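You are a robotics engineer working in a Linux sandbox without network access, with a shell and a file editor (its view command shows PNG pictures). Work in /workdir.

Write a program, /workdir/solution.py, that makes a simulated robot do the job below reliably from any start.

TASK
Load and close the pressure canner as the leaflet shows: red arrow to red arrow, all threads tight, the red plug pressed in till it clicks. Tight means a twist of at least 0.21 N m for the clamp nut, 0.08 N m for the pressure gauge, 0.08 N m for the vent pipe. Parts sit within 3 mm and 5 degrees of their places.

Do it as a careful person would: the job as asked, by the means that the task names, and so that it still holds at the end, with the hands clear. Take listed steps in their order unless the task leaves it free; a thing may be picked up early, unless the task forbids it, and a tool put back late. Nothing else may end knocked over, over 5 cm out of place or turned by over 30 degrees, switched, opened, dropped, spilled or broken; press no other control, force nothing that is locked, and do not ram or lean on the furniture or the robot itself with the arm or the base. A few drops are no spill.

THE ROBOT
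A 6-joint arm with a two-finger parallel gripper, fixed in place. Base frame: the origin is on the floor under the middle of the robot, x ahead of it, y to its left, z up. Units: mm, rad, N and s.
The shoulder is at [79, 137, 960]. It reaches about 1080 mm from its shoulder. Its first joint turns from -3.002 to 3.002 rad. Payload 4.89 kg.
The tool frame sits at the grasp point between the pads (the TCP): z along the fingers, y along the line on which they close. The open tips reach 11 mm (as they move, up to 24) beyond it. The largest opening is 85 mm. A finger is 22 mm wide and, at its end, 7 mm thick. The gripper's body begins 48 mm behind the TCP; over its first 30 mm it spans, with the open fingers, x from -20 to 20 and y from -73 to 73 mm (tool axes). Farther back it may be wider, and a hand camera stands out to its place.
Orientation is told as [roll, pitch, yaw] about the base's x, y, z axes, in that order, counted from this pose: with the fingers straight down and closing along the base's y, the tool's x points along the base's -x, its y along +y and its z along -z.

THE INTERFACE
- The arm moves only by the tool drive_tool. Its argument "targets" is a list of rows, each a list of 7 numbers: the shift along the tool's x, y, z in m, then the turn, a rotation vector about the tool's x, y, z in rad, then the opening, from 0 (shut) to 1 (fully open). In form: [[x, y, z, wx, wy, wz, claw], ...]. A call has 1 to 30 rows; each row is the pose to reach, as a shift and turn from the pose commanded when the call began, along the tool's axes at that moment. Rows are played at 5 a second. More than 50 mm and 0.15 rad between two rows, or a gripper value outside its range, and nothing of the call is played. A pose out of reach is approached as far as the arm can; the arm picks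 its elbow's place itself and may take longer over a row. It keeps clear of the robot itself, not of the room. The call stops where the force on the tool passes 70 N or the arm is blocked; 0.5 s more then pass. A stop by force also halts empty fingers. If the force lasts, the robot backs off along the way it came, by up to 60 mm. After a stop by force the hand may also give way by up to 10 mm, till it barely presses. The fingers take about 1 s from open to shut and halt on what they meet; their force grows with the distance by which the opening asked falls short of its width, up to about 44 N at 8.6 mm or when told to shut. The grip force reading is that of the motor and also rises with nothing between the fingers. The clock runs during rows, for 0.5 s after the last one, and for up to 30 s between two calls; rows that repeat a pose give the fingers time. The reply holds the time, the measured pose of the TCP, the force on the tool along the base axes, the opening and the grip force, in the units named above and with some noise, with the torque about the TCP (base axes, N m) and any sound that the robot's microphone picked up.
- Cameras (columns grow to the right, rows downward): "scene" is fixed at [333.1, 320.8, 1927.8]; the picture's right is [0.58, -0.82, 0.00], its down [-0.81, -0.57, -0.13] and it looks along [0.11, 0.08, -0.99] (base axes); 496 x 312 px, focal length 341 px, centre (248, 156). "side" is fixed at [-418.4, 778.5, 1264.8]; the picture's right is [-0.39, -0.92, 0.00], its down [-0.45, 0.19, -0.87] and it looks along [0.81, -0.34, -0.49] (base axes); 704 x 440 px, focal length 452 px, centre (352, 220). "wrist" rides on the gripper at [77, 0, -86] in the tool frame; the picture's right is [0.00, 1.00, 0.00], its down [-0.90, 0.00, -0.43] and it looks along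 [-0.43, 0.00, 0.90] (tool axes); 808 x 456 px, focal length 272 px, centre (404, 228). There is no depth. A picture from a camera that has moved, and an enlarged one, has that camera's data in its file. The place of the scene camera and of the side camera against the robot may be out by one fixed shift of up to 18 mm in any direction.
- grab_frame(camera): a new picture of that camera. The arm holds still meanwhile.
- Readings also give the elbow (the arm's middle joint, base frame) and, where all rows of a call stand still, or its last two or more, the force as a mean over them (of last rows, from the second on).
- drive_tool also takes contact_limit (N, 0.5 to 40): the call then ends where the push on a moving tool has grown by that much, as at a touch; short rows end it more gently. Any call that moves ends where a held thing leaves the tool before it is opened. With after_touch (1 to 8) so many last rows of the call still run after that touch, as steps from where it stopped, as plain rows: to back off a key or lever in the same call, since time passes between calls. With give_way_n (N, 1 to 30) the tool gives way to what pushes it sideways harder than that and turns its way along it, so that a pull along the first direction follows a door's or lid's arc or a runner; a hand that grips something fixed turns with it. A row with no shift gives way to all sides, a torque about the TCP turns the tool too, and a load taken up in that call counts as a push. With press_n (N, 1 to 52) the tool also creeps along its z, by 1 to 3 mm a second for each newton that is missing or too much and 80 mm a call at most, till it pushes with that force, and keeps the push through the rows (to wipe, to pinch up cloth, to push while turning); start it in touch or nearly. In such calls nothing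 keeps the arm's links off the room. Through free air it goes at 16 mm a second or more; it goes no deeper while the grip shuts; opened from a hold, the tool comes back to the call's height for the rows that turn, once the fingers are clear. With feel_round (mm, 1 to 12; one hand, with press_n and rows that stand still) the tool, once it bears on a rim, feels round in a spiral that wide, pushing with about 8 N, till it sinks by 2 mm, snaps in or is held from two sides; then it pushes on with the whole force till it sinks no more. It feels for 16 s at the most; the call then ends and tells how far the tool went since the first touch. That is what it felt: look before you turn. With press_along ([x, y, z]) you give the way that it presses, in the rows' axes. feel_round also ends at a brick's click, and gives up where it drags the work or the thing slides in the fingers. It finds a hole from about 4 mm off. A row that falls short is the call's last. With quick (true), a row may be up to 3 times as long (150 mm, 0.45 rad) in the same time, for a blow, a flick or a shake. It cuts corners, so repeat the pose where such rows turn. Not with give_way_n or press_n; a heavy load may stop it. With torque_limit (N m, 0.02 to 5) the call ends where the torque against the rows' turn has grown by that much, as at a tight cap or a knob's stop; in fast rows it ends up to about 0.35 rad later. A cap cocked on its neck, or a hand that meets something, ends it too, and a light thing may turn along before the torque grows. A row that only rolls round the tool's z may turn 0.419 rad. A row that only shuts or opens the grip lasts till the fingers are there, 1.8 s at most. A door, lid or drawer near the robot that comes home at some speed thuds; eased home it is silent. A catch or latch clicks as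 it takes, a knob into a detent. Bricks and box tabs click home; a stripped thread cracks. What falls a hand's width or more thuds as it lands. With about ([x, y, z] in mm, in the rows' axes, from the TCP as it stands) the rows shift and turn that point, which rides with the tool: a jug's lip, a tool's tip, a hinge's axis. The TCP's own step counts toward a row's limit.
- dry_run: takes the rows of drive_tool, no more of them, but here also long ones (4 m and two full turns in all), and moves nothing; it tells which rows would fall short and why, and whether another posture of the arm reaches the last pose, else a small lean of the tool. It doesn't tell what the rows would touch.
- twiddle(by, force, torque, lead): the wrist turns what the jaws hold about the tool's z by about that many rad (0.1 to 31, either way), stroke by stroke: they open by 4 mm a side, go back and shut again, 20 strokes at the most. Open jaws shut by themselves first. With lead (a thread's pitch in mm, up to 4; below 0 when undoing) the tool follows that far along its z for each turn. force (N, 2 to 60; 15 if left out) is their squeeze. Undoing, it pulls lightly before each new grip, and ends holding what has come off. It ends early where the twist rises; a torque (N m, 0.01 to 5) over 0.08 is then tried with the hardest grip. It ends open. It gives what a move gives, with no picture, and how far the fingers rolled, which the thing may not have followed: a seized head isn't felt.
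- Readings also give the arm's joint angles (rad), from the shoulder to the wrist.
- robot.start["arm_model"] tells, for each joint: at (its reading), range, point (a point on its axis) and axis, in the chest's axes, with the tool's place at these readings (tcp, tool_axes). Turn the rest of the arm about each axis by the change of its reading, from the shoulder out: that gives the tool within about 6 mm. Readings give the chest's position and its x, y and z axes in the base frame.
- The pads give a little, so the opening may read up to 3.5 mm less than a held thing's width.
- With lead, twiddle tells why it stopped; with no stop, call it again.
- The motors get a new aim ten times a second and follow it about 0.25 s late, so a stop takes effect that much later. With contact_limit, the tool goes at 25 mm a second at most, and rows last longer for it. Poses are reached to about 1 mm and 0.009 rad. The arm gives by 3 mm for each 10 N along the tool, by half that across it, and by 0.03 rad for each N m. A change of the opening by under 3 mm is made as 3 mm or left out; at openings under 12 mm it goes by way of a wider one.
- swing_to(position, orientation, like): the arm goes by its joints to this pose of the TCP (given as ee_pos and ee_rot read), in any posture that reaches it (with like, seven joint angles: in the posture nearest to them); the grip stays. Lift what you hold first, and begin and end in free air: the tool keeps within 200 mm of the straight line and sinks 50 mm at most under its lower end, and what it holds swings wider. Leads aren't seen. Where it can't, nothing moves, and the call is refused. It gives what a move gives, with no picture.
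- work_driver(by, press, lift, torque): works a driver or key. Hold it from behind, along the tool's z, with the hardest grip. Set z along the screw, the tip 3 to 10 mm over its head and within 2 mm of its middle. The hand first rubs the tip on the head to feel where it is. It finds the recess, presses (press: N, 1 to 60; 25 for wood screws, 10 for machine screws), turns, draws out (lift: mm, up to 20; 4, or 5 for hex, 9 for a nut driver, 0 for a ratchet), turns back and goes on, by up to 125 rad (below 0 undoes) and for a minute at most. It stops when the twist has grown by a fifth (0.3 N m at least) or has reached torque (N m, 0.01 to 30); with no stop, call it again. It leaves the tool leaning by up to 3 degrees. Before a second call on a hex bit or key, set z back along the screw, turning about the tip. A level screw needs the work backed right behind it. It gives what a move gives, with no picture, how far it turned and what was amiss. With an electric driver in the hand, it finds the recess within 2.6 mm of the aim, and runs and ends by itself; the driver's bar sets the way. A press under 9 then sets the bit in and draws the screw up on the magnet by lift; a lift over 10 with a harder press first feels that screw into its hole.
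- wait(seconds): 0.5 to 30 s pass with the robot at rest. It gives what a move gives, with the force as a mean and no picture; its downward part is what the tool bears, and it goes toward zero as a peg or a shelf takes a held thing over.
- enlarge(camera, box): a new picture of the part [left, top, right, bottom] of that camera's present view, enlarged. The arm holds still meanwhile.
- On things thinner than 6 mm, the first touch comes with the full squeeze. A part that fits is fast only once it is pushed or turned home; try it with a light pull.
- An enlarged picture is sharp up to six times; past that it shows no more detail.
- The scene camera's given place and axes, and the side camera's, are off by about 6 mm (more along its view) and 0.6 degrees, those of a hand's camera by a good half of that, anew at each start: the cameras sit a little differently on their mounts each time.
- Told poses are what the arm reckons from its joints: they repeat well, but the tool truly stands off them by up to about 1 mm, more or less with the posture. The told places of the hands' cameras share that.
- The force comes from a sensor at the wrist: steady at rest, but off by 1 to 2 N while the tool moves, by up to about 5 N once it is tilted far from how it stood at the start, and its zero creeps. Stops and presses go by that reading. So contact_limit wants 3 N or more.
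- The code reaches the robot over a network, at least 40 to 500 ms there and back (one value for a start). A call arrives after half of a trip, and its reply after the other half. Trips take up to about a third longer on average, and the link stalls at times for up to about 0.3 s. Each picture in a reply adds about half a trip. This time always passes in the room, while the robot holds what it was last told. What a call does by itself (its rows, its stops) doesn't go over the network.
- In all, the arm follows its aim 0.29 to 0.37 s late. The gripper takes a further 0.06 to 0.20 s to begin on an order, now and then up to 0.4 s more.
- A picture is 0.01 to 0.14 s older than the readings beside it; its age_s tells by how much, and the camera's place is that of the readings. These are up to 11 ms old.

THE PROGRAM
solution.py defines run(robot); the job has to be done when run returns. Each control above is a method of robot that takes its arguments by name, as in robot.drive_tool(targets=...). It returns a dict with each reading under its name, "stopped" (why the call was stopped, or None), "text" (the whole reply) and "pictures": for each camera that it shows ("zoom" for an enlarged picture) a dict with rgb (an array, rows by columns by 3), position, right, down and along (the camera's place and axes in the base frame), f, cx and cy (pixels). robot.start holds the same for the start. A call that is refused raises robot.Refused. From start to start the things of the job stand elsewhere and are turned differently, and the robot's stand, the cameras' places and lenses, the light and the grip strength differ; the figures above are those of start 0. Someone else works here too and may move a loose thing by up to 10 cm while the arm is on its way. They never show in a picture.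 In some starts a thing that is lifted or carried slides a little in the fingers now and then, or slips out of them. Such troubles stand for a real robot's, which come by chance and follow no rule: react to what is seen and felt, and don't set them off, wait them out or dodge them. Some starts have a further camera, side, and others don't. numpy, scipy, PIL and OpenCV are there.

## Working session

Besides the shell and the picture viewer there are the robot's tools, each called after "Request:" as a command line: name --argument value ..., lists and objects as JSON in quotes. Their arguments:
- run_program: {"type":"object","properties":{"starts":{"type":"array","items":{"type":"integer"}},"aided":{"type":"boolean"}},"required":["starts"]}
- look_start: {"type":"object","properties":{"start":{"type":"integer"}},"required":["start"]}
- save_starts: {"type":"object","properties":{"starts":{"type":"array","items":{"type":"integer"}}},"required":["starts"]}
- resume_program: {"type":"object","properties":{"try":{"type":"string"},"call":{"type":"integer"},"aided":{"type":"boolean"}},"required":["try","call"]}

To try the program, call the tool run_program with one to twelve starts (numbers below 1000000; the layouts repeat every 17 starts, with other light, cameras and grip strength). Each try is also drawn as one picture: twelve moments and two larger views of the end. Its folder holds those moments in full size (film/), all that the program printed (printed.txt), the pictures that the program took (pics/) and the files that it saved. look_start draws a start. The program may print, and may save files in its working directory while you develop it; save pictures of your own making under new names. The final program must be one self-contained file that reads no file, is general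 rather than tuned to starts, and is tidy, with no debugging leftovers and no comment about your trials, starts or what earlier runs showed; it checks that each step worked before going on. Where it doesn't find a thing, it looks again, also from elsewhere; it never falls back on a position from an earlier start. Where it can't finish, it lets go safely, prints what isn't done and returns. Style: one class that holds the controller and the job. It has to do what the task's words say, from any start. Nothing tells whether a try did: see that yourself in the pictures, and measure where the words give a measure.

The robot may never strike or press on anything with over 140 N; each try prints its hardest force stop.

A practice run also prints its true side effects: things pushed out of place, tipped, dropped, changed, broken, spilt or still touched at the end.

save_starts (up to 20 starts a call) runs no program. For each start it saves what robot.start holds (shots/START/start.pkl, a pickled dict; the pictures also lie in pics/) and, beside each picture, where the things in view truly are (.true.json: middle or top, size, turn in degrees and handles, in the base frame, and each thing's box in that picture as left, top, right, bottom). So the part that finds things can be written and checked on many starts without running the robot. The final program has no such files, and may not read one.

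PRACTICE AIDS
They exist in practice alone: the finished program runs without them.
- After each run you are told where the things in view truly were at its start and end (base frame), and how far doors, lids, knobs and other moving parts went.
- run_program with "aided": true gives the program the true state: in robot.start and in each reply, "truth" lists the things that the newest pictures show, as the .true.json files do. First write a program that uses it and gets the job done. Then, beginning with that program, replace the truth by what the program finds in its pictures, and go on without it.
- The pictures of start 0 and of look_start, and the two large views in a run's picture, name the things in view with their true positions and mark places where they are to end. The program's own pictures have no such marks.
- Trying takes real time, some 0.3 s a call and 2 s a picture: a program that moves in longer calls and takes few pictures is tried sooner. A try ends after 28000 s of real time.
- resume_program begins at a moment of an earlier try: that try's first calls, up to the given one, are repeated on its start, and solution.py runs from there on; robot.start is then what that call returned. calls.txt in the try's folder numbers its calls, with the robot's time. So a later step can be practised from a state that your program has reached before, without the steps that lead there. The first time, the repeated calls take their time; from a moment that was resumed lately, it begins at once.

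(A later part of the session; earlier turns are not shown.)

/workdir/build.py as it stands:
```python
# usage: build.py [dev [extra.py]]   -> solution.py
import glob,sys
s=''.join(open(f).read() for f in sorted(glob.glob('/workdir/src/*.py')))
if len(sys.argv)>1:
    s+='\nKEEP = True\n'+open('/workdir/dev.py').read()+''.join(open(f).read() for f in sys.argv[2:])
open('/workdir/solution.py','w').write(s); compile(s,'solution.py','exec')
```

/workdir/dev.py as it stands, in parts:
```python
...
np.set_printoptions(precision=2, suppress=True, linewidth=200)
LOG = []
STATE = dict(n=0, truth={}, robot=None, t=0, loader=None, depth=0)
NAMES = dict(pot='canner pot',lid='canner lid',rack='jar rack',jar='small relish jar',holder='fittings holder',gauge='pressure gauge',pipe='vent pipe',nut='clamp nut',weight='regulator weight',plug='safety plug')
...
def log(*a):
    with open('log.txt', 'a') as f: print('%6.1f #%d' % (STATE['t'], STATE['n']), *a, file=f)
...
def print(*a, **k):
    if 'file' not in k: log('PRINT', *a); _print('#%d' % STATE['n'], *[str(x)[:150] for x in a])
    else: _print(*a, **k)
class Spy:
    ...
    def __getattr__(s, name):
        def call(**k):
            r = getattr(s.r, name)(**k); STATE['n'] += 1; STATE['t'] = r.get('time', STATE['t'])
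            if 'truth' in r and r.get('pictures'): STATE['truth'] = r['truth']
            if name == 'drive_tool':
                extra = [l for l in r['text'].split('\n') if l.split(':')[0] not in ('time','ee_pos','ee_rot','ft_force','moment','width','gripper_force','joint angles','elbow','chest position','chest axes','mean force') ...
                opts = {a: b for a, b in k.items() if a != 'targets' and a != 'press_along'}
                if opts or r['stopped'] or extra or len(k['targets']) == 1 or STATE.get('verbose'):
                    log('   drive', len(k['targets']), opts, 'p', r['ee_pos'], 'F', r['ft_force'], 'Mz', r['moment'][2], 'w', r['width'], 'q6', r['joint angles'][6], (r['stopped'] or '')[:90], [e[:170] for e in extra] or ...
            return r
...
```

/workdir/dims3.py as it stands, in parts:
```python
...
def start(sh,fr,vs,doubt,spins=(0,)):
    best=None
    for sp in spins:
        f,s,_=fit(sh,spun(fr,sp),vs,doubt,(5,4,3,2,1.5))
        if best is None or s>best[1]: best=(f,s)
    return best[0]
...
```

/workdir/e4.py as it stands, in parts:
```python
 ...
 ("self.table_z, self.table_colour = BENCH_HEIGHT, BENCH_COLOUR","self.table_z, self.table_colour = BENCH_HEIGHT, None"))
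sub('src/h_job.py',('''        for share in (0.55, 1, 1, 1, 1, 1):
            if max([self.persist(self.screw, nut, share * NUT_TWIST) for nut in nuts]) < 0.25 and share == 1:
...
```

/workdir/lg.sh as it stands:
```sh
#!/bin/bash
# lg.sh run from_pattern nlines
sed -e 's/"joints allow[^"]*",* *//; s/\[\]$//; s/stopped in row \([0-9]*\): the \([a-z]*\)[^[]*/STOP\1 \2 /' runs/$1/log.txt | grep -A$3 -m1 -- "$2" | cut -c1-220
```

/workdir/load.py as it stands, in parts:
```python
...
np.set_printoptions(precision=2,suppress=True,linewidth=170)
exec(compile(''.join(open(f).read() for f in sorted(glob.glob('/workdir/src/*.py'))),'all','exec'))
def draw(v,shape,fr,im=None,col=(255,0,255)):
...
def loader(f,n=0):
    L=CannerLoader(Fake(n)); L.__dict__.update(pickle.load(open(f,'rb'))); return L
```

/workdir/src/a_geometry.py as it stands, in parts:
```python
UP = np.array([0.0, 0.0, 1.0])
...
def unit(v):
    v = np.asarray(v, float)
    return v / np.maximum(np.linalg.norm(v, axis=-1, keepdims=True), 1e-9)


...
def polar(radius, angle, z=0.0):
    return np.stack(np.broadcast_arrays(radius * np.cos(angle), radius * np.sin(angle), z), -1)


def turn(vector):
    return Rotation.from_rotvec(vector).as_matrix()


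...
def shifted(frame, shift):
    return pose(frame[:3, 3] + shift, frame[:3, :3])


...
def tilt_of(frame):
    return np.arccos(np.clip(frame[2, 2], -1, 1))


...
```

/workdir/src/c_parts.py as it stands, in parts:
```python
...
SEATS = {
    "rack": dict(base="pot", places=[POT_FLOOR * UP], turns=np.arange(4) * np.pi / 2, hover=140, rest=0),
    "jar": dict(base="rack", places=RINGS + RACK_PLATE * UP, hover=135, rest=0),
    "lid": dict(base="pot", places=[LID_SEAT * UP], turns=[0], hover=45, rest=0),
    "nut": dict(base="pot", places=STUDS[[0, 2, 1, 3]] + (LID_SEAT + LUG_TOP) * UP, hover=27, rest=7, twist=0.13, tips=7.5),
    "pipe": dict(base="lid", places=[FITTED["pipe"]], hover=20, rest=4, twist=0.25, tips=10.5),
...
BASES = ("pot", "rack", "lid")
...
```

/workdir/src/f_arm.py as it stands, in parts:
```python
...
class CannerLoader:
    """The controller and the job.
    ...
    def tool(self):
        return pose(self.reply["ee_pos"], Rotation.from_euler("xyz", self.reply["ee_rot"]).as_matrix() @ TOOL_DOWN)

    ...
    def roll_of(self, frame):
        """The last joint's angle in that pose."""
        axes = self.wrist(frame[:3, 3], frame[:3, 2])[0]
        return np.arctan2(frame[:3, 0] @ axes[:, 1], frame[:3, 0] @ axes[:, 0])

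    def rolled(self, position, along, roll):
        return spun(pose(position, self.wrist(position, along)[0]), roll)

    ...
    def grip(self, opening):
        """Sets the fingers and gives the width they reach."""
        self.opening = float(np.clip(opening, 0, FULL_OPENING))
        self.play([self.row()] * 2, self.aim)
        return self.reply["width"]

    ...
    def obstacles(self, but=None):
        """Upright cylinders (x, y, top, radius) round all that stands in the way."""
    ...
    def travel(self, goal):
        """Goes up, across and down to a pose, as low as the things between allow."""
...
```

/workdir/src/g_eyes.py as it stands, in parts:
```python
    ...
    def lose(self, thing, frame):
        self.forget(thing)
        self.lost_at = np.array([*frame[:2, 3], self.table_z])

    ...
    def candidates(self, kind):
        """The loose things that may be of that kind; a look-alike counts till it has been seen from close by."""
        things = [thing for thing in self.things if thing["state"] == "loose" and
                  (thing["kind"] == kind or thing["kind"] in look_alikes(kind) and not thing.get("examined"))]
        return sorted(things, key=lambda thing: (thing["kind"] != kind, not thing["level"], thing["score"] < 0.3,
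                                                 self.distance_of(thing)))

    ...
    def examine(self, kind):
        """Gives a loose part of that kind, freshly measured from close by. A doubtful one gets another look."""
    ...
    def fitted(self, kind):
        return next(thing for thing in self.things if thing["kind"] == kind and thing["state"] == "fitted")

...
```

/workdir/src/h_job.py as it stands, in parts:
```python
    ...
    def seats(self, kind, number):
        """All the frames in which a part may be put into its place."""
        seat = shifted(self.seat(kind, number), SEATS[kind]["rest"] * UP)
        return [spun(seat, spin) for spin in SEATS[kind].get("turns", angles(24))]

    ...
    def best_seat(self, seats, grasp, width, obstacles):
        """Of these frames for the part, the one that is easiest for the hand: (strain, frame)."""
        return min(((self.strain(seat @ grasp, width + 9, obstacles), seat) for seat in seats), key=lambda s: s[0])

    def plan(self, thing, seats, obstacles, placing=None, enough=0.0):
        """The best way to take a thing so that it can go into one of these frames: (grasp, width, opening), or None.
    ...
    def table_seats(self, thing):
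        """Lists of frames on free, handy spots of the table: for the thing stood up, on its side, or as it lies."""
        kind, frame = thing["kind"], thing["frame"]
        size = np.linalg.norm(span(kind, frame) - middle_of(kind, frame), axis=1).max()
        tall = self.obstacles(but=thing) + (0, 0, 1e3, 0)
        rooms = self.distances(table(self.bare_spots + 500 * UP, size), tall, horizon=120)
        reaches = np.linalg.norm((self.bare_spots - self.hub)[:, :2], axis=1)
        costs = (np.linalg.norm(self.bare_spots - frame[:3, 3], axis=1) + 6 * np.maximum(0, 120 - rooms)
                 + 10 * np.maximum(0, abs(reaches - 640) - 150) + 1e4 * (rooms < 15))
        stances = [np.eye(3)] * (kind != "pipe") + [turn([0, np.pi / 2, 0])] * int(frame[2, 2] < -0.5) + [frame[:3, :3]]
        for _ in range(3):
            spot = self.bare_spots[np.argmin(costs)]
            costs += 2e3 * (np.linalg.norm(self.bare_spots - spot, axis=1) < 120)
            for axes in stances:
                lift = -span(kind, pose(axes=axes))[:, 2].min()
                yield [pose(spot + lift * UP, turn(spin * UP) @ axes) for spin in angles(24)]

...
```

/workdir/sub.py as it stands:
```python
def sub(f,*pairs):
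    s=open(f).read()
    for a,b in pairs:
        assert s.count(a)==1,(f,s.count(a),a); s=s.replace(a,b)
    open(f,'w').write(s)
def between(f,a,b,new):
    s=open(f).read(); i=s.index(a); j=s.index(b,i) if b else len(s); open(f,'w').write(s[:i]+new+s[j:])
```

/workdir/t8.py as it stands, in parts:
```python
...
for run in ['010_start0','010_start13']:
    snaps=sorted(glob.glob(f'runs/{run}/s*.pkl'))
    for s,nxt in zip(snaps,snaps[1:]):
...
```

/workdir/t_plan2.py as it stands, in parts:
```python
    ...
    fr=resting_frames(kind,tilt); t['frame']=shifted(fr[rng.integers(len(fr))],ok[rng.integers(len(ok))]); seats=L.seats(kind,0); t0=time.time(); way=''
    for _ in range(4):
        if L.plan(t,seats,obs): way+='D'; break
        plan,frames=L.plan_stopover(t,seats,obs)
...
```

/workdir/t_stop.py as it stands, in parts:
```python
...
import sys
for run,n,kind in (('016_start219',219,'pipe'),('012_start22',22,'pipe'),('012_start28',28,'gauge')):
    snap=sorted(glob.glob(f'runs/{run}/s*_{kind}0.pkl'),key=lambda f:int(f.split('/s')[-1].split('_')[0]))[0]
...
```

```bash
cd /workdir && export OMP_NUM_THREADS=1 OPENBLAS_NUM_THREADS=1; python - <<'E'
from sub import *
sub('src/h_job.py',('[turn([0, np.pi / 2, 0])] * int(frame[2, 2] < -0.5)','[turn([np.pi / 2, 0, 0])] * int(frame[2, 2] < -0.5)'),
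('10 * np.maximum(0, abs(reaches - 640) - 150)','10 * np.maximum(0, abs(reaches - 620) - 110)'))
E
(timeout 400 python t_plan2.py 0 > e0.txt 2>&1 & timeout 400 python t_plan2.py 1 > e1.txt 2>&1; wait); cat e0.txt e1.txt | sed 's/ D 0s//g; s/{[^}]*}//g'; cat t_plan.py | head -30
```

```text
016_start105 pipe90 sD 1s; plug90; plug55; plug180 sD 3s; nut180 sD 0s; nut90; weight180 sD 1s; weight90 sD 1s; gauge92; gauge180 msD 3s; jar90 sD 1s
016_start216 pipe90; plug90; plug55 sD 1s; plug180 sD 4s; nut180 sD 1s; nut90 sD 1s; weight180 sD 1s; weight90; gauge92 sD 0s; gauge180 msD 3s; jar90 sD 1s
015_start118 pipe90 sD 1s; plug90 sD 1s; plug55; plug180 sD 2s; nut180 sD 1s; nut90; weight180 msD 3s; weight90 sD 1s; gauge92; gauge180 sD 2s; jar90 X[530 260] r537  1s
015_start27 plug90 sD 0s; plug55; plug180 msD 6s; nut180 mmsD 4s; nut90; weight180 msD 3s; weight90 sD 1s; gauge92 sD 0s; gauge180 msD 5s; jar90
016_start116 pipe90; plug90; plug55; plug180 msD 5s; nut180 msD 3s; nut90; weight180 sD 2s; weight90; gauge92 sD 2s; gauge180 sD 5s; jar90 sD 1s
016_start8 pipe90; plug90 X[1100  395] r1112  0s; plug55 X[1040  395] r1056  0s; plug180 X[1100  320] r1088  1s; nut180 sD 1s; nut90; weight180 sD 1s; weight90 sD 1s; gauge92 sD 0s; gauge180 sD 1s; jar90 X[455 305] r499  1s
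015_start213 plug90; plug55; plug180 sD 2s; nut180 sD 0s; nut90; weight180 msD 3s; weight90; gauge92 X[995 545] r1082  0s; gauge180 X[1010  485] r1066  1s; jar90 sD 1s
015_start24 pipe90 X[1145  245] r1112  0s; plug90; plug55 sD 1s; plug180 sD 2s; nut180 sD 1s; nut90 sD 0s; weight180 sD 1s; weight90 sD 1s; gauge92 X[1115  245] r1082  0s; gauge180 msD 4s; jar90
from t_det import *
ims=[]
for s in (0,10,11,14):
    pics,truth=pickle.load(open(f'runs/007_start{s}/data.pkl','rb')); tc=np.median([table_colour_of(pics[f's{k}']['rgb'],BENCH_COLOUR) for k in range(6)],0)
    V=[mk(pics[k],M[s],tc) for k in [f's{k}' for k in range(6)]+[f'c{k}' for k in range(5)]]
    L=CannerLoader(Fake(s))
    if not os.path.exists(f'v/th{s}.pkl'): L.register(V[:6],PARTS); pickle.dump(L.things,open(f'v/th{s}.pkl','wb'))
    L.things=pickle.load(open(f'v/th{s}.pkl','rb')); t0=time.time(); L.map_surroundings(V); print(s,len(L.walls),len(L.bare_spots),round(time.time()-t0,1))
    im=np.zeros((470,470,3),np.uint8); px=lambda p:(int((p[0]+400)/3.6),int((1400-p[1])/3.6))
    for p in L.bare_spots: cv2.circle(im,px(p),2,(120,60,0),-1)
    for x,y,t,r in L.obstacles()[np.argsort(L.obstacles()[:,2])]: cv2.circle(im,px((x,y)),max(1,int(r/3.6)),cv2.applyColorMap(np.uint8([[np.clip((t-735)*.9,0,255)]]),cv2.COLORMAP_JET)[0,0].tolist(),-1)
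    ims.append(im)
    [t for t in L.things if t['kind']=='pot'][0]['state']='fitted'
    for kind,spec in SEATS.items():
        for n in range(len(spec['places'])):
            th=L.loose(kind)[0]; t0=time.time(); r=L.plan(th,L.seats(kind,n)); tag=''
            if r is None:
                for k,seats in enumerate(L.table_seats(th)):
                    r=L.plan(th,seats); tag='RELOC%d %s'%(k,np.round(seats[0][:3,3]))
                    if r: break
            if kind in('pipe','gauge','plug','weight') or not r or r[0][2,2]>-.999: print('  ',kind,tag,r and np.round(r[0][:3,3],1),r and 'lean %d tilt %d roll %.1f w %.0f/%.0f'%(np.degrees(np.arccos(np.clip(-r[0][2,2],-1,1))),np.degrees(np.arccos(np.clip(-(th['frame']@r[0])[2,2],-1,1))),L.roll_of(th['frame']@r[0]),r[1],r[2]),'%.1fs'%(time.time()-t0),end=';')
            th.update(state='fitted',frame=L.seat(kind,n))
    print()
cv2.imwrite('v/a.png',np.hstack(ims))
```

```bash
cd /workdir && export OMP_NUM_THREADS=1 OPENBLAS_NUM_THREADS=1; python - <<'E'
from sub import *
sub('src/h_job.py',('''        for _ in range(3):
            thing = self.examine(kind)''','''        for _ in range(4):
            thing = self.examine(kind)'''))
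sub('dev.py',("            r = getattr(s.r, name)(**k);","            if time.time() - BEGAN > GUARD: raise KeyError('wall clock guard')\n            r = getattr(s.r, name)(**k);"),
("LOG = []\n","LOG = []; BEGAN = time.time(); GUARD = 75 * 60\n"))
E
cat > t_reg.py <<'E'
import sys,glob
src=sys.argv[1]
exec(open('load.py').read().replace('/workdir/src/','/workdir/%s/'%src))
for run in ['016_start105','016_start116','016_start216','016_start8','016_start114','015_start118','015_start213','015_start27','015_start24','012_start22','012_start28']:
    for f in sorted(glob.glob(f'runs/{run}/s*.pkl')):
        kind,n=f.split('_')[-1][:-5],int(f[-5]); L=loader(f,int(run.split('start')[1]))
        if not L.candidates(kind) or L.held or L.candidates(kind)[0]['kind']!=kind: continue
        t=L.candidates(kind)[0]; obs=L.obstacles(but=t)
        try: seats=L.seats(kind,n)
        except StopIteration: continue
        p=L.plan(t,seats,obs)
        print(run,f.split('/')[-1],p and (p[0][:3,3].round().tolist(),p[0][:3,2].round(2).tolist(),p[2],round(float(L.roll_of(t['frame']@p[0])),1)),flush=True)
E
(timeout 280 python t_reg.py src_ctx6 > e0.txt 2>&1 & timeout 280 python t_reg.py src > e1.txt 2>&1; wait); wc -l e0.txt e1.txt; diff e0.txt e1.txt | grep '^[<>]' | cut -c1-130 | head -40
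cat > x_drop2.py <<'E'

# practice only: let parts fall to exercise the recovery
DROPPED = set(); RNG = []
_insert = CannerLoader.insert
def dropping_insert(self, thing, number):
    if not RNG:
        RNG.append(np.random.default_rng(int(abs(sum(self.robot.start['ee_pos'])) * 10) + SEED)); RNG.append(RNG[0].random() < OVER)
    rng, kind = RNG[0], thing['kind']
    if (kind, number) not in DROPPED:
        DROPPED.add((kind, number))
        if rng.random() < CHANCE[kind]:
            over = RNG[1] and kind not in BASES and kind != 'jar' and rng.random() < 0.5
            if over:
                seat = self.best_seat(self.seats(kind, number), thing['grasp'], thing['width'], self.obstacles())[1]
                centre = self.fitted('pot')['frame'][:3, 3]
                shift = (centre - seat[:3, 3]) * (1, 1, 0) * rng.uniform(0.3, 0.5) + (SEATS[kind]['hover'] + 5) * UP + [*rng.uniform(-8, 8, 2), 0]
                self.travel(shifted(seat @ thing['grasp'], shift))
            else:
                spot = next(self.table_seats(thing))[0][:3, 3]
                self.travel(self.rolled(spot + rng.uniform(70, 110) * UP, unit(-UP + polar(TILT[kind], rng.uniform(0, 7))), rng.uniform(-1, 1)))
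            at = self.tool() @ thing['hold']
            self.held = None; self.grip(85); log('DROP', kind, number, 'over' if over else 'table', at[:3, 3], 'tilt %d' % np.degrees(tilt_of(at)))
            self.lose(thing, at)
            raise RuntimeError(f'TEST DROP {kind}')
    return _insert(self, thing, number)
CannerLoader.insert = dropping_insert
SEED, OVER = 1, 0.4
CHANCE = dict(rack=0, jar=0.0, lid=0, nut=0.5, pipe=0.3, gauge=0.6, plug=1, weight=0.7)
TILT = dict(rack=0.1, jar=0.1, lid=0.1, nut=0.8, pipe=0.2, gauge=0.5, plug=0.8, weight=0.8)
E
python build.py dev x_drop2.py
```

```text
  153 e0.txt
  153 e1.txt
  306 total
< 016_start116 s170_lid0.pkl ([0.0, 0.0, 56.0], [0.0, 0.0, -1.0], 61, -2.1)
> 016_start116 s170_lid0.pkl ([0.0, 0.0, 56.0], [0.0, 0.0, -1.0], 61, -0.3)
< 016_start216 s170_lid0.pkl ([0.0, 0.0, 56.0], [0.0, 0.0, -1.0], 61, 1.3)
> 016_start216 s170_lid0.pkl ([0.0, 0.0, 56.0], [0.0, 0.0, -1.0], 61, 0.5)
< 016_start114 s035_rack0.pkl ([0.0, 0.0, 92.0], [0.0, 0.0, -1.0], 43.5, -0.3)
> 016_start114 s035_rack0.pkl ([0.0, 0.0, 92.0], [0.0, 0.0, -1.0], 43.5, -0.1)
< 016_start114 s154_lid0.pkl ([0.0, 0.0, 56.0], [0.0, 0.0, -1.0], 61, 1.1)
> 016_start114 s154_lid0.pkl ([0.0, 0.0, 56.0], [0.0, 0.0, -1.0], 61, 0.5)
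< 015_start213 s209_jar3.pkl ([-2.0, -1.0, 77.0], [0.17, 0.04, -0.98], 71, -0.1)
> 015_start213 s209_jar3.pkl ([-5.0, -1.0, 76.0], [0.08, 0.02, -1.0], 71, -0.1)
< 015_start213 s733_gauge0.pkl ([-6.0, -4.0, 45.0], [0.43, 0.25, -0.87], 66.5, -0.3)
> 015_start213 s733_gauge0.pkl ([-7.0, -2.0, 45.0], [0.48, 0.13, -0.87], 66.5, 0.0)
< 012_start22 s033_rack0.pkl ([0.0, 0.0, 92.0], [0.0, 0.0, -1.0], 43.5, -0.3)
> 012_start22 s033_rack0.pkl ([0.0, 0.0, 92.0], [0.0, 0.0, -1.0], 43.5, -0.0)
< 012_start28 s155_lid0.pkl ([0.0, 0.0, 56.0], [0.0, 0.0, -1.0], 61, -1.5)
> 012_start28 s155_lid0.pkl ([0.0, 0.0, 56.0], [0.0, 0.0, -1.0], 61, -1.7)
```

Request:
run_program --starts '[219,1,3,118,6,4]' --aided true

```text
start 219: the program ran to its end; ended at 1744 s after 849 calls; force stops 0; side effects: none; picture: runs/020_start219/film.png
truly, at the start (base frame, mm): canner pot middle [525.0, 526.0, 800.0], turned -45.0 degrees; jar rack middle [747.0, 377.0, 779.0], turned -45.0 degrees; small relish jar middle [697.0, 223.0, 770.0], turned -140.0 degrees; small relish jar middle [580.0, 309.0, 770.0], turned -88.0 degrees; small relish jar middle [868.0, 149.0, 770.0], turned -143.0 degrees; small relish jar middle [730.0, 103.0, 770.0], turned 142.0 degrees; canner lid middle [345.0, 791.0, 761.0], turned -98.0 degrees; regulator weight middle [423.0, 387.0, 748.0], turned -43.0 degrees; clamp nut middle [266.0, 574.0, 743.0], turned 44.0 degrees; clamp nut middle [201.0, 680.0, 743.0], turned 127.0 degrees; clamp nut middle [325.0, 475.0, 743.0], turned -42.0 degrees; clamp nut middle [568.0, 707.0, 743.0], turned 90.0 degrees; pressure gauge middle [842.0, 482.0, 756.0], turned -139.0 degrees; vent pipe middle [963.0, 287.0, 745.0], turned -92.0 degrees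; safety plug middle [595.0, 201.0, 746.0], turned 104.0 degrees
truly, at the end (base frame, mm): canner pot middle [537.0, 520.0, 800.0], turned -40.0 degrees; jar rack middle [544.0, 528.0, 785.0], turned -40.0 degrees; small relish jar middle [493.0, 524.0, 781.0], turned -143.0 degrees; small relish jar middle [540.0, 580.0, 781.0], turned -15.0 degrees; small relish jar middle [597.0, 532.0, 781.0], turned -131.0 degrees; small relish jar middle [549.0, 476.0, 781.0], turned -131.0 degrees; canner lid middle [546.0, 528.0, 859.0], turned -40.0 degrees; regulator weight middle [423.0, 387.0, 748.0], turned -43.0 degrees; clamp nut middle [663.0, 539.0, 858.0], turned 1.0 degrees; clamp nut middle [426.0, 518.0, 858.0], turned 167.0 degrees; clamp nut middle [534.0, 647.0, 858.0], turned 114.0 degrees; clamp nut middle [555.0, 410.0, 858.0], turned -114.0 degrees; pressure gauge middle [586.0, 577.0, 879.0], turned -62.0 degrees; vent pipe middle [568.0, 468.0, 883.0], turned 0.0 degrees; safety plug middle [595.0, 201.0, 746.0], turned 104.0 degrees
#189 Trying again: TEST DROP nut.
#222 Trying again: the canner was not where it had been.
#288 Trying again: TEST DROP nut.
#672 Trying again: TEST DROP gauge.
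#803 Trying again: the arm does not get where it is sent.
#808 Trying again: the arm does not get where it is sent.
#813 Trying again: the arm does not get where it is sent.
#818 Trying again: the arm does not get where it is sent.
#823 Trying again: the arm does not get where it is sent.
#828 Trying again: the arm does not get where it is sent.
#833 Trying again: the arm does not get where it is sent.
#838 Trying again: the arm does not get where it is sent.
#843 Trying again: the arm does not get where it is sent.
#848 Trying again: the arm does not get where it is sent.
#848 Stopped: a step went wrong ten times. Not done: pipe, plug, weight.

start 1: the program ran to its end; ended at 372 s after 173 calls; force stops 0; side effects: canner rack is still touched; picture: runs/020_start1/film.png
truly, at the start (base frame, mm): canner pot middle [510.0, 592.0, 800.0], turned -35.0 degrees; jar rack middle [712.0, 412.0, 779.0], turned -45.0 degrees; small relish jar middle [496.0, 316.0, 770.0], turned 26.0 degrees; small relish jar middle [824.0, 124.0, 770.0], turned -67.0 degrees; small relish jar middle [625.0, 225.0, 770.0], turned -102.0 degrees; small relish jar middle [702.0, 150.0, 770.0], turned -12.0 degrees; canner lid middle [290.0, 774.0, 761.0], turned -48.0 degrees; regulator weight middle [568.0, 279.0, 748.0], turned -115.0 degrees; clamp nut middle [92.0, 723.0, 743.0], turned 3.0 degrees; clamp nut middle [255.0, 595.0, 743.0], turned -108.0 degrees; clamp nut middle [105.0, 813.0, 743.0], turned -13.0 degrees; clamp nut middle [393.0, 419.0, 743.0], turned 151.0 degrees; pressure gauge middle [910.0, 324.0, 756.0], turned -10.0 degrees; vent pipe middle [749.0, 210.0, 745.0], turned 43.0 degrees; safety plug middle [789.0, 506.0, 746.0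], turned 78.0 degrees
truly, at the end (base frame, mm): canner pot middle [513.0, 594.0, 800.0], turned -38.0 degrees; jar rack middle [839.0, 449.0, 909.0], turned -88.0 degrees; small relish jar middle [496.0, 316.0, 770.0], turned 26.0 degrees; small relish jar middle [824.0, 124.0, 770.0], turned -67.0 degrees; small relish jar middle [625.0, 225.0, 770.0], turned -102.0 degrees; small relish jar middle [702.0, 150.0, 770.0], turned -12.0 degrees; canner lid middle [290.0, 774.0, 761.0], turned -48.0 degrees; regulator weight middle [568.0, 279.0, 748.0], turned -115.0 degrees; clamp nut middle [92.0, 723.0, 743.0], turned 3.0 degrees; clamp nut middle [255.0, 595.0, 743.0], turned -108.0 degrees; clamp nut middle [105.0, 813.0, 743.0], turned -13.0 degrees; clamp nut middle [393.0, 419.0, 743.0], turned 151.0 degrees; pressure gauge middle [910.0, 324.0, 756.0], turned -10.0 degrees; vent pipe middle [749.0, 210.0, 745.0], turned 43.0 degrees; safety plug middle [789.0, 506.0, 746.0], turned 78.0 degrees; fittings holder middle [820.0, 306.0, 745.0], turned -53.0 degrees
#41 Trying again: the rack has been moved.
#71 Trying again: the rack does not go into its place.
#82 Trying again: the rack does not go into its place.
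#93 Trying again: the rack does not go into its place.
#98 Trying again: the arm does not get where it is sent.
#103 Trying again: the arm does not get where it is sent.
#108 Trying again: the arm does not get where it is sent.
#113 Trying again: the arm does not get where it is sent.
#118 Trying again: the arm does not get where it is sent.
#123 Trying again: the arm does not get where it is sent.
#123 Stopped: a step went wrong ten times. Not done: rack, jar, lid, nut, pipe, gauge, plug, weight.
#128 Trying again: the arm does not get where it is sent.
#133 Trying again: the arm does not get where it is sent.
#138 Trying again: the arm does not get where it is sent.
#143 Trying again: the arm does not get where it is sent.
#148 Trying again: the arm does not get where it is sent.
#153 Trying again: the arm does not get where it is sent.
#158 Trying again: the arm does not get where it is sent.
#163 Trying again: the arm does not get where it is sent.
#168 Trying again: the arm does not get where it is sent.
#173 Trying again: the arm does not get where it is sent.
#173 The hand could not be brought clear.

start 3: the program ran to its end; ended at 1750 s after 842 calls; force stops 0; side effects: none; picture: runs/020_start3/film.png
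truly, at the start (base frame, mm): canner pot middle [466.0, 466.0, 800.0], turned -39.0 degrees; jar rack middle [677.0, 306.0, 779.0], turned -45.0 degrees; small relish jar middle [398.0, 303.0, 770.0], turned -41.0 degrees; small relish jar middle [583.0, 162.0, 770.0], turned 172.0 degrees; small relish jar middle [855.0, 83.0, 770.0], turned 137.0 degrees; small relish jar middle [735.0, 1.0, 770.0], turned -53.0 degrees; canner lid middle [294.0, 834.0, 761.0], turned 72.0 degrees; regulator weight middle [315.0, 373.0, 748.0], turned 27.0 degrees; clamp nut middle [167.0, 690.0, 743.0], turned 47.0 degrees; clamp nut middle [64.0, 690.0, 743.0], turned 121.0 degrees; clamp nut middle [151.0, 510.0, 743.0], turned -78.0 degrees; clamp nut middle [224.0, 539.0, 743.0], turned 17.0 degrees; pressure gauge middle [909.0, 196.0, 756.0], turned -13.0 degrees; vent pipe middle [603.0, 26.0, 745.0], turned 108.0 degrees; safety plug middle [629.0, -4.0, 746.0], turned -60.0 degrees; fittings holder middle [781.0, 202.0, 745.0], turned -45.0 degrees
truly, at the end (base frame, mm): canner pot middle [465.0, 465.0, 800.0], turned -39.0 degrees; jar rack middle [473.0, 474.0, 785.0], turned -40.0 degrees; small relish jar middle [468.0, 526.0, 781.0], turned 17.0 degrees; small relish jar middle [421.0, 469.0, 781.0], turned -175.0 degrees; small relish jar middle [525.0, 479.0, 781.0], turned 149.0 degrees; small relish jar middle [478.0, 423.0, 781.0], turned 50.0 degrees; canner lid middle [473.0, 474.0, 859.0], turned -40.0 degrees; regulator weight middle [494.0, 414.0, 897.0], turned 82.0 degrees; clamp nut middle [485.0, 356.0, 858.0], turned -45.0 degrees; clamp nut middle [461.0, 593.0, 858.0], turned 49.0 degrees; clamp nut middle [591.0, 486.0, 858.0], turned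 -138.0 degrees; clamp nut middle [354.0, 462.0, 858.0], turned -134.0 degrees; pressure gauge middle [514.0, 523.0, 879.0], turned -9.0 degrees; vent pipe middle [495.0, 414.0, 880.0], turned 13.0 degrees; safety plug middle [410.0, 485.0, 868.0], turned -93.0 degrees
#253 Trying again: TEST DROP nut.
#664 Trying again: TEST DROP gauge.
#748 Trying again: TEST DROP plug.
#805 Trying again: TEST DROP weight.
#841 The canner is loaded and closed.

start 118: the program ran to its end; ended at 2106 s after 935 calls; force stops 0; side effects: none; picture: runs/020_start118/film.png
truly, at the start (base frame, mm): canner pot middle [419.0, 419.0, 800.0], turned -45.0 degrees; jar rack middle [672.0, 301.0, 779.0], turned 35.0 degrees; small relish jar middle [301.0, 299.0, 770.0], turned -33.0 degrees; small relish jar middle [563.0, 171.0, 770.0], turned 99.0 degrees; small relish jar middle [789.0, 37.0, 770.0], turned -171.0 degrees; small relish jar middle [609.0, 46.0, 770.0], turned -41.0 degrees; canner lid middle [222.0, 765.0, 761.0], turned -166.0 degrees; regulator weight middle [440.0, 164.0, 748.0], turned -138.0 degrees; clamp nut middle [192.0, 489.0, 743.0], turned 85.0 degrees; clamp nut middle [106.0, 583.0, 743.0], turned -97.0 degrees; clamp nut middle [376.0, 634.0, 743.0], turned -132.0 degrees; clamp nut middle [12.0, 614.0, 743.0], turned 8.0 degrees; pressure gauge middle [809.0, 137.0, 756.0], turned -150.0 degrees; vent pipe middle [692.0, -39.0, 745.0], turned -132.0 degrees; safety plug middle [466.0, 107.0, 746.0], turned -22.0 degrees
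truly, at the end (base frame, mm): canner pot middle [418.0, 418.0, 800.0], turned -45.0 degrees; jar rack middle [426.0, 426.0, 785.0], turned 45.0 degrees; small relish jar middle [477.0, 426.0, 781.0], turned -55.0 degrees; small relish jar middle [427.0, 478.0, 781.0], turned -178.0 degrees; small relish jar middle [425.0, 374.0, 781.0], turned -74.0 degrees; small relish jar middle [373.0, 427.0, 781.0], turned -19.0 degrees; canner lid middle [427.0, 427.0, 859.0], turned -45.0 degrees; regulator weight middle [444.0, 365.0, 897.0], turned -177.0 degrees; clamp nut middle [545.0, 426.0, 858.0], turned 33.0 degrees; clamp nut middle [307.0, 427.0, 858.0], turned -164.0 degrees; clamp nut middle [426.0, 308.0, 858.0], turned -152.0 degrees; clamp nut middle [427.0, 546.0, 858.0], turned 122.0 degrees; pressure gauge middle [473.0, 472.0, 879.0], turned 53.0 degrees; vent pipe middle [444.0, 365.0, 880.0], turned -10.0 degrees; safety plug middle [366.0, 444.0, 868.0], turned -78.0 degrees
#320 Trying again: TEST DROP nut.
#404 Trying again: TEST DROP nut.
#716 Trying again: TEST DROP gauge.
#819 Trying again: TEST DROP plug.
#898 Trying again: TEST DROP weight.
#934 The canner is loaded and closed.

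start 6: the program ran to its end; ended at 2051 s after 949 calls; force stops 0; side effects: none; picture: runs/020_start6/film.png
truly, at the start (base frame, mm): canner pot middle [402.0, 575.0, 800.0], turned -137.0 degrees; jar rack middle [572.0, 392.0, 779.0], turned -42.0 degrees; small relish jar middle [448.0, 312.0, 770.0], turned -36.0 degrees; small relish jar middle [295.0, 387.0, 770.0], turned -81.0 degrees; small relish jar middle [699.0, 108.0, 770.0], turned 43.0 degrees; small relish jar middle [487.0, 171.0, 770.0], turned -68.0 degrees; canner lid middle [154.0, 831.0, 761.0], turned 51.0 degrees; regulator weight middle [253.0, 455.0, 748.0], turned -81.0 degrees; clamp nut middle [-57.0, 731.0, 743.0], turned 106.0 degrees; clamp nut middle [265.0, 718.0, 743.0], turned 5.0 degrees; clamp nut middle [95.0, 649.0, 743.0], turned -41.0 degrees; clamp nut middle [191.0, 538.0, 743.0], turned -36.0 degrees; pressure gauge middle [730.0, 182.0, 756.0], turned 121.0 degrees; vent pipe middle [761.0, 237.0, 745.0], turned 164.0 degrees; safety plug middle [407.0, 226.0, 746.0], turned 75.0 degrees; fittings holder middle [711.0, 273.0, 745.0], turned -45.0 degrees
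truly, at the end (base frame, mm): canner pot middle [402.0, 578.0, 800.0], turned -138.0 degrees; jar rack middle [411.0, 569.0, 785.0], turned -48.0 degrees; small relish jar middle [408.0, 516.0, 781.0], turned 13.0 degrees; small relish jar middle [414.0, 620.0, 781.0], turned -52.0 degrees; small relish jar middle [462.0, 566.0, 781.0], turned 49.0 degrees; small relish jar middle [360.0, 571.0, 781.0], turned 102.0 degrees; canner lid middle [410.0, 570.0, 859.0], turned -138.0 degrees; regulator weight middle [347.0, 557.0, 897.0], turned -76.0 degrees; clamp nut middle [529.0, 564.0, 858.0], turned 1.0 degrees; clamp nut middle [291.0, 575.0, 858.0], turned -46.0 degrees; clamp nut middle [404.0, 451.0, 858.0], turned -100.0 degrees; clamp nut middle [416.0, 688.0, 858.0], turned -9.0 degrees; pressure gauge middle [452.0, 523.0, 879.0], turned 154.0 degrees; vent pipe middle [347.0, 557.0, 880.0], turned -164.0 degrees; safety plug middle [429.0, 631.0, 868.0], turned -117.0 degrees; leaflet middle [649.0, 712.0, 868.0], turned -47.0 degrees
#193 Trying again: TEST DROP nut.
#297 Trying again: TEST DROP nut.
#346 Trying again: the canner was not where it had been.
#694 Trying again: TEST DROP gauge.
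#844 Trying again: the plug has been moved.
#867 Trying again: TEST DROP plug.
#900 Trying again: the plug does not go into its place.
#948 The canner is loaded and closed.

start 4: the program ran to its end; ended at 1989 s after 935 calls; force stops 0; side effects: none; picture: runs/020_start4/film.png
truly, at the start (base frame, mm): canner pot middle [444.0, 633.0, 800.0], turned -128.0 degrees; jar rack middle [647.0, 458.0, 779.0], turned -45.0 degrees; small relish jar middle [399.0, 318.0, 770.0], turned -26.0 degrees; small relish jar middle [487.0, 363.0, 770.0], turned 19.0 degrees; small relish jar middle [658.0, 101.0, 770.0], turned 155.0 degrees; small relish jar middle [842.0, 224.0, 770.0], turned 0.0 degrees; canner lid middle [146.0, 875.0, 761.0], turned 42.0 degrees; regulator weight middle [377.0, 430.0, 748.0], turned -103.0 degrees; clamp nut middle [241.0, 716.0, 743.0], turned 131.0 degrees; clamp nut middle [276.0, 471.0, 743.0], turned 40.0 degrees; clamp nut middle [-61.0, 798.0, 743.0], turned -20.0 degrees; clamp nut middle [265.0, 772.0, 743.0], turned -120.0 degrees; pressure gauge middle [578.0, 233.0, 756.0], turned 1.0 degrees; vent pipe middle [505.0, 183.0, 745.0], turned 145.0 degrees; safety plug middle [565.0, 134.0, 746.0], turned 126.0 degrees; fittings holder middle [746.0, 308.0, 745.0], turned -45.0 degrees
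truly, at the end (base frame, mm): canner pot middle [443.0, 632.0, 800.0], turned -129.0 degrees; jar rack middle [452.0, 624.0, 785.0], turned -39.0 degrees; small relish jar middle [447.0, 676.0, 781.0], turned 33.0 degrees; small relish jar middle [400.0, 618.0, 781.0], turned 3.0 degrees; small relish jar middle [458.0, 573.0, 781.0], turned -117.0 degrees; small relish jar middle [504.0, 629.0, 781.0], turned 13.0 degrees; canner lid middle [452.0, 624.0, 859.0], turned -128.0 degrees; regulator weight middle [393.0, 601.0, 897.0], turned -103.0 degrees; clamp nut middle [466.0, 507.0, 858.0], turned 82.0 degrees; clamp nut middle [334.0, 612.0, 858.0], turned -13.0 degrees; clamp nut middle [571.0, 638.0, 858.0], turned -93.0 degrees; clamp nut middle [439.0, 743.0, 858.0], turned -155.0 degrees; pressure gauge middle [502.0, 585.0, 879.0], turned 6.0 degrees; vent pipe middle [393.0, 601.0, 880.0], turned 134.0 degrees; safety plug middle [462.0, 688.0, 868.0], turned 89.0 degrees; leaflet middle [601.0, 860.0, 868.0], turned -44.0 degrees
#192 Trying again: TEST DROP nut.
#456 Trying again: the nut is not to be found.
#722 Trying again: TEST DROP pipe.
#865 Trying again: TEST DROP plug.
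#934 The canner is loaded and closed.
```

```bash
cd /workdir; ./lg.sh 020_start1 "install rack" 44 | cut -c1-200
```

```text
  71.9 #33 ==== install rack 0
 113.2 #38 register rack 0.86 [712 413 734] t0 ERR [ 0.3  1.5 -1.3] tilt 0/0 yaw 45/-45
 113.2 #38 plan lean 0 tilt 0 roll -0.1 w 22 open 44 at [ 0.   0.  92.3]
 119.1 #41 pregrasp sup 0.28 d [-0.   1.5 -0.1] tilt 0.0 dyaw -0.1 col 0.10 ERR [ 52.3 -51.   -1.4] tilt 0/0 yaw 44/-45
 119.1 #41 PRINT Trying again: the rack has been moved.
 123.5 #43 ==== install rack 0
 133.8 #49 register rack 0.79 [660 467 734] t0 ERR [-0.2  0.9 -1. ] tilt 0/0 yaw 45/-45
 146.4 #55 register rack 0.76 [660 467 734] t0 ERR [ 0.1  1.2 -1.1] tilt 0/0 yaw 45/-45
 146.4 #55 plan lean 0 tilt 0 roll -0.0 w 22 open 44 at [ 0.   0.  92.3]
 152.6 #58 pregrasp sup 0.90 d [-0.1  0.2 -0.2] tilt 0.0 dyaw 3.5 col 0.89 ERR [ 0.1  1.4 -1.3] tilt 0/0 yaw 45/-45
 158.3 #60    drive 8 {'contact_limit': 6} p [659.8, 467.1, 826.5] F [0.1, -0.1, 0.1] Mz 0.02 w 43.2 q6 -0.04  
 160.2 #61 picked w 22.1
 164.6 #64 hold sup 0.18 d [0.8 0.7 1.5] tilt 1.1 dyaw -0.7 moved [0. 0. 0.] ERR [-3.2 -3.4 -0.6] tilt 0/10 yaw 55/-41
 164.6 #64 refit None True sup 0.53 d [-0.6 -1.3  0.1] tilt 0.0 dyaw -0.1 ERR [ 1.1  0.8 -1.3] tilt 0/0 yaw -35/-37
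 164.6 #64 refit pot True sup 0.53 d [ 0. -0.  0.] tilt 0.0 dyaw -0.0 ERR [ 1.1  0.8 -1.3] tilt 0/0 yaw -35/-37
 169.9 #67 hold sup 0.20 d [-0.2  0.  -1.4] tilt 0.3 dyaw -0.3 moved [0. 0. 0.] ERR [-3.4 -3.  -0.8] tilt 0/10 yaw 55/-41
 175.7 #69    drive 23 {'contact_limit': 6} p [516.2, 601.6, 923.4] F [-0.2, -0.8, -1.7] Mz 0.02 w 21.8 q6 0.054 STOP4 force 
 175.7 #69    height over seat 91.2 off [-0.04 -0.24]
 189.0 #70    drive 3 {'press_n': 9, 'feel_round': 3} p [495.9, 581.7, 878.6] F [-0.2, -0.1, -2.9] Mz 0.01 w 21.8 q6 0.026  ['the tool went since the first touch: [-20.4, -19.5, -44.4]']
 189.0 #70    height over seat 46.4 off [-20.36 -19.41]
 189.0 #70    height over seat 46.4 off [-20.36 -19.41]
 191.3 #71 PRINT Trying again: the rack does not go into its place.
 193.0 #72 ==== install rack 0
 197.3 #75 hold sup 0.17 d [-0.3 -0.2 -0.4] tilt 2.0 dyaw -0.6 moved [0. 0. 0.] ERR [-5.1 -4.5 -0.9] tilt 0/17 yaw 54/-42
 197.3 #75 refit None True sup 0.50 d [-0.1  0.   0. ] tilt 0.0 dyaw 0.0 ERR [ 1.1  0.8 -1.3] tilt 0/0 yaw -35/-37
 197.3 #75 refit pot True sup 0.50 d [-0.  0. -0.] tilt 0.0 dyaw 0.0 ERR [ 1.1  0.8 -1.3] tilt 0/0 yaw -35/-37
 202.5 #78 hold sup 0.19 d [-1.  -0.8  0.8] tilt 0.5 dyaw -1.6 moved [0. 0. 0.] ERR [-5.3 -5.3 -0.2] tilt 0/17 yaw 54/-42
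 208.2 #80    drive 23 {'contact_limit': 6} p [516.6, 601.3, 923.3] F [-0.4, -0.6, -2.7] Mz -0.01 w 21.8 q6 0.044 STOP4 force 
 208.2 #80    height over seat 91.1 off [ 0.1  -0.49]
 217.4 #81    drive 3 {'press_n': 9, 'feel_round': 3} p [517.4, 601.5, 922.6] F [0.4, -2.2, -1.6] Mz -0.05 w 21.8 q6 0.051 stopped in row 3: it sank and bears again, or is held from two sides; the com
 217.4 #81    height over seat 90.4 off [ 0.78 -0.15]
 217.4 #81    height over seat 90.4 off [ 0.78 -0.15]
 219.4 #82 PRINT Trying again: the rack does not go into its place.
 221.2 #83 ==== install rack 0
 225.5 #86 hold sup 0.16 d [-0.6 -0.2 -0.4] tilt 2.2 dyaw 0.7 moved [0. 0. 0.] ERR [-5.1 -5.7 -2.4] tilt 0/19 yaw 54/-41
 225.5 #86 refit None True sup 0.32 d [ 0.4  0.2 -0.5] tilt 0.0 dyaw -0.0 ERR [-1.5  0.  -1.7] tilt 0/0 yaw -35/-37
 225.5 #86 refit pot True sup 0.33 d [ 0.   0.1 -0.1] tilt 0.0 dyaw 0.0 ERR [-1.5  0.1 -1.8] tilt 0/0 yaw -35/-37
 230.7 #89 hold sup 0.22 d [-0.5 -0.2  0.2] tilt 1.9 dyaw -0.2 moved [0. 0. 0.] ERR [-6.1 -4.7 -2.1] tilt 0/19 yaw 54/-41
 236.5 #91    drive 23 {'contact_limit': 6} p [517.2, 601.3, 921.3] F [-0.1, -0.8, -1.8] Mz 0.0 w 21.8 q6 0.051 STOP4 force 
 236.5 #91    height over seat 89.6 off [ 0.72 -0.8 ]
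 246.3 #92    drive 3 {'press_n': 9, 'feel_round': 3} p [514.8, 597.1, 914.4] F [-0.2, 0.1, -2.5] Mz 0.02 w 21.8 q6 0.021 stopped in row 3: it sank and bears again, or is held from two sides; the comm
 246.3 #92    height over seat 82.7 off [-2.84 -4.51]
 246.3 #92    height over seat 82.7 off [-2.84 -4.51]
 248.3 #93 PRINT Trying again: the rack does not go into its place.
 250.0 #94 ==== install rack 0
```

```bash
cd /workdir && ./lg.sh 020_start219 "DROP nut 0" 26 | cut -c1-180; echo ...; awk '{n=substr($2,2)+0} n>=785 && n<=809' runs/020_start219/log.txt | sed -e 's/"joints allow[^"]*",* *//' | cut -c1-260
```

```text
 422.9 #189 DROP nut 0 table [346.52 606.47 810.94] tilt 37
 422.9 #189 PRINT Trying again: TEST DROP nut.
 427.3 #192 ==== install nut 0
 436.9 #198 register nut 0.84 [352 720 733] t0 ERR [ 0.5 -0.3 -1.6] tilt 0/0 yaw 24/153
 453.7 #204 register nut 0.96 [266 573 733] t0 ERR [ 0.1 -0.5 -1.1] tilt 0/0 yaw 26/44
 453.7 #204 plan lean 0 tilt 0 roll 0.2 w 30 open 52 at [ 0.   0.  27.2]
 460.1 #207 pregrasp sup 0.95 d [-0.  -0.1 -0.3] tilt 0.0 dyaw 11.9 col 0.95 ERR [ 0.1 -0.6 -1.4] tilt 0/0 yaw 62/44
 465.0 #209    drive 8 {'contact_limit': 6} p [266.2, 572.8, 760.3] F [0.5, -0.5, -0.1] Mz 0.0 w 52.5 q6 0.23  
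 466.8 #210 picked w 30.0
 477.8 #216 refit None False sup 0.12 d [0.3 0.9 0.3] tilt 0.0 dyaw -0.1 ERR [-11.4   6.   -1.8] tilt 0/0 yaw -45/-40
 489.4 #222 refit None True sup 0.69 d [-3.8  1.8 -0.1] tilt 0.0 dyaw -1.1 ERR [ 1.6 -1.1 -2. ] tilt 0/0 yaw -39/-40
 489.4 #222 PRINT Trying again: the canner was not where it had been.
 498.4 #223 ==== install nut 0
 508.5 #229 refit None True sup 0.79 d [-0.1 -0.1 -0.6] tilt 0.0 dyaw -0.0 ERR [ 1.6 -1.2 -2.6] tilt 0/0 yaw -39/-40
 508.5 #229 refit pot True sup 0.81 d [-1.1  1.7  0.3] tilt 0.0 dyaw -0.1 ERR [ 0.4  0.5 -2.3] tilt 0/0 yaw -39/-40
 514.4 #232 hold sup 0.98 d [-0.   0.1 -0.2] tilt 0.1 dyaw 0.1 moved [-0.   0.1 -0.2] ERR [-0.7 -0.3 -2.2] tilt 0/0 yaw 48/31
 514.4 #232 refit None True sup 0.81 d [-0. -0. -0.] tilt 0.0 dyaw -0.0 ERR [ 0.4  0.5 -2.3] tilt 0/0 yaw -39/-40
 520.6 #234    drive 15 {'contact_limit': 6} p [662.6, 540.6, 882.4] F [0.0, -0.1, 0.3] Mz 0.05 w 30.0 q6 0.026 STOP15 force 
 520.6 #234    height over seat 6.9 off [-0.25  0.5 ]
 525.4 #238 inspect sup 0.94 d [-0.1  0.8 -0.1] tilt 0.2 dyaw -6.6 ERR [ 0.2 -0.3 -2.5] tilt 0/0 yaw -22/31
 536.3 #241    drive 9 {'contact_limit': 6} p [663.4, 539.6, 886.2] F [0.5, -0.5, -0.3] Mz -0.01 w 44.4 q6 -2.496  
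 543.2 #243    drive 14 {'torque_limit': 0.08} p [663.5, 541.0, 885.2] F [-1.4, 2.2, -0.2] Mz 0.03 w 30.3 q6 2.909  
 555.6 #247    drive 14 {'torque_limit': 0.08} p [663.5, 540.9, 884.2] F [1.3, 2.7, -0.8] Mz 0.02 w 30.3 q6 2.904  
 567.0 #251    drive 14 {'torque_limit': 0.08} p [663.3, 540.9, 882.9] F [-0.8, 2.3, -0.3] Mz 0.04 w 30.3 q6 2.904  
 580.4 #255    drive 14 {'torque_limit': 0.08} p [663.5, 540.9, 882.0] F [0.4, 2.6, -0.3] Mz 0.02 w 30.3 q6 2.902  
 592.4 #259    drive 14 {'torque_limit': 0.08} p [663.3, 540.5, 881.1] F [1.0, 2.6, -0.2] Mz 0.04 w 30.3 q6 2.906  
 603.4 #263    drive 14 {'torque_limit': 0.08} p [663.4, 540.9, 879.3] F [1.2, 2.4, -0.6] Mz 0.03 w 30.3 q6 2.906  
...
1652.5 #786 pregrasp sup 0.95 d [ 0.3  1.1 -0.1] tilt 0.3 dyaw -21.2 col 0.82 ERR [ 0.5  1.3 -1.6] tilt 90/90 yaw -25/-144
1657.4 #788    drive 8 {'contact_limit': 6} p [762.1, 19.5, 761.5] F [-4.5, 0.9, 0.3] Mz -0.35 w 45.3 q6 -0.862  
1659.2 #789 picked w 24.0
1669.8 #794 refit None True sup 0.82 d [-0.3 -0.5 -0. ] tilt 0.0 dyaw -0.0 ERR [-0.3 -0.2 -2.6] tilt 0/0 yaw -40/-40
1669.8 #794 refit lid True sup 0.78 d [ 0.  0. -0.] tilt 0.0 dyaw -0.0 ERR [ 0.1 -0.1 -2.8] tilt 0/0 yaw -39/-40
1675.4 #797 hold sup 0.87 d [ 0.7  0.2 -0.7] tilt 0.5 dyaw -0.1 moved [ 0.3  0.2 -1.9] ERR [-2.  -0.  -2.4] tilt 0/0 yaw 177/-3
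1675.4 #797 refit None True sup 0.60 d [-0.  0.  0.] tilt 0.0 dyaw 0.0 ERR [-0.3 -0.2 -2.6] tilt 0/0 yaw -40/-40
1680.5 #799    drive 12 {'contact_limit': 6} p [584.5, 466.8, 888.9] F [3.1, -0.2, 4.4] Mz 0.03 w 24.0 q6 0.265 stopped in row 12: the force on the tool changed by as much as was asked; the commanded po 
1680.5 #799    height over seat 3.6 off [-1.09  0.12]
1683.5 #801    drive 4 {} p [603.9, 465.0, 903.0] F [3.0, -0.6, 4.4] Mz -0.03 w 34.5 q6 0.26  ['out of reach, approached as far as the arm can: row 3 (row 3: joint 3 at its end (1 is at the shoulder); short by 11.0 mm and 0.0 rad)']
1684.7 #802    drive 4 {} p [604.9, 463.8, 904.4] F [3.2, -0.3, 4.6] Mz 0.0 w 34.5 q6 0.258  ['out of reach, approached as far as the arm can: row 2 (row 2: joint 3 at its end (1 is at the shoulder); short by 7.0 mm and 0.0 rad)']
1685.9 #803    drive 4 {} p [605.5, 463.3, 905.1] F [3.3, -0.2, 4.5] Mz 0.02 w 34.5 q6 0.258  ['out of reach, approached as far as the arm can: row 2 (row 2: joint 3 at its end (1 is at the shoulder); short by 6.0 mm and 0.0 rad)']
1685.9 #803 PRINT Trying again: the arm does not get where it is sent.
1688.9 #805 ==== install pipe 0
1690.1 #806    drive 4 {} p [615.1, 438.3, 930.4] F [2.9, -0.4, 4.7] Mz -0.02 w 44.4 q6 0.239  ['out of reach, approached as far as the arm can: row 2 (row 2: joint 3 at its end (1 is at the shoulder); short by 5.0 mm and 0.0 rad)']
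1691.3 #807    drive 4 {} p [615.9, 436.8, 932.2] F [3.3, -0.3, 4.4] Mz 0.01 w 44.4 q6 0.237  ['out of reach, approached as far as the arm can: row 2 (row 2: joint 3 at its end (1 is at the shoulder); short by 10.0 mm and 0.0 rad)']
1692.5 #808    drive 4 {} p [617.1, 435.8, 934.2] F [3.3, -0.3, 4.6] Mz -0.01 w 44.4 q6 0.239  ['out of reach, approached as far as the arm can: row 2 (row 2: joint 3 at its end (1 is at the shoulder); short by 10.0 mm and 0.017 rad)']
1692.5 #808 PRINT Trying again: the arm does not get where it is sent.
```

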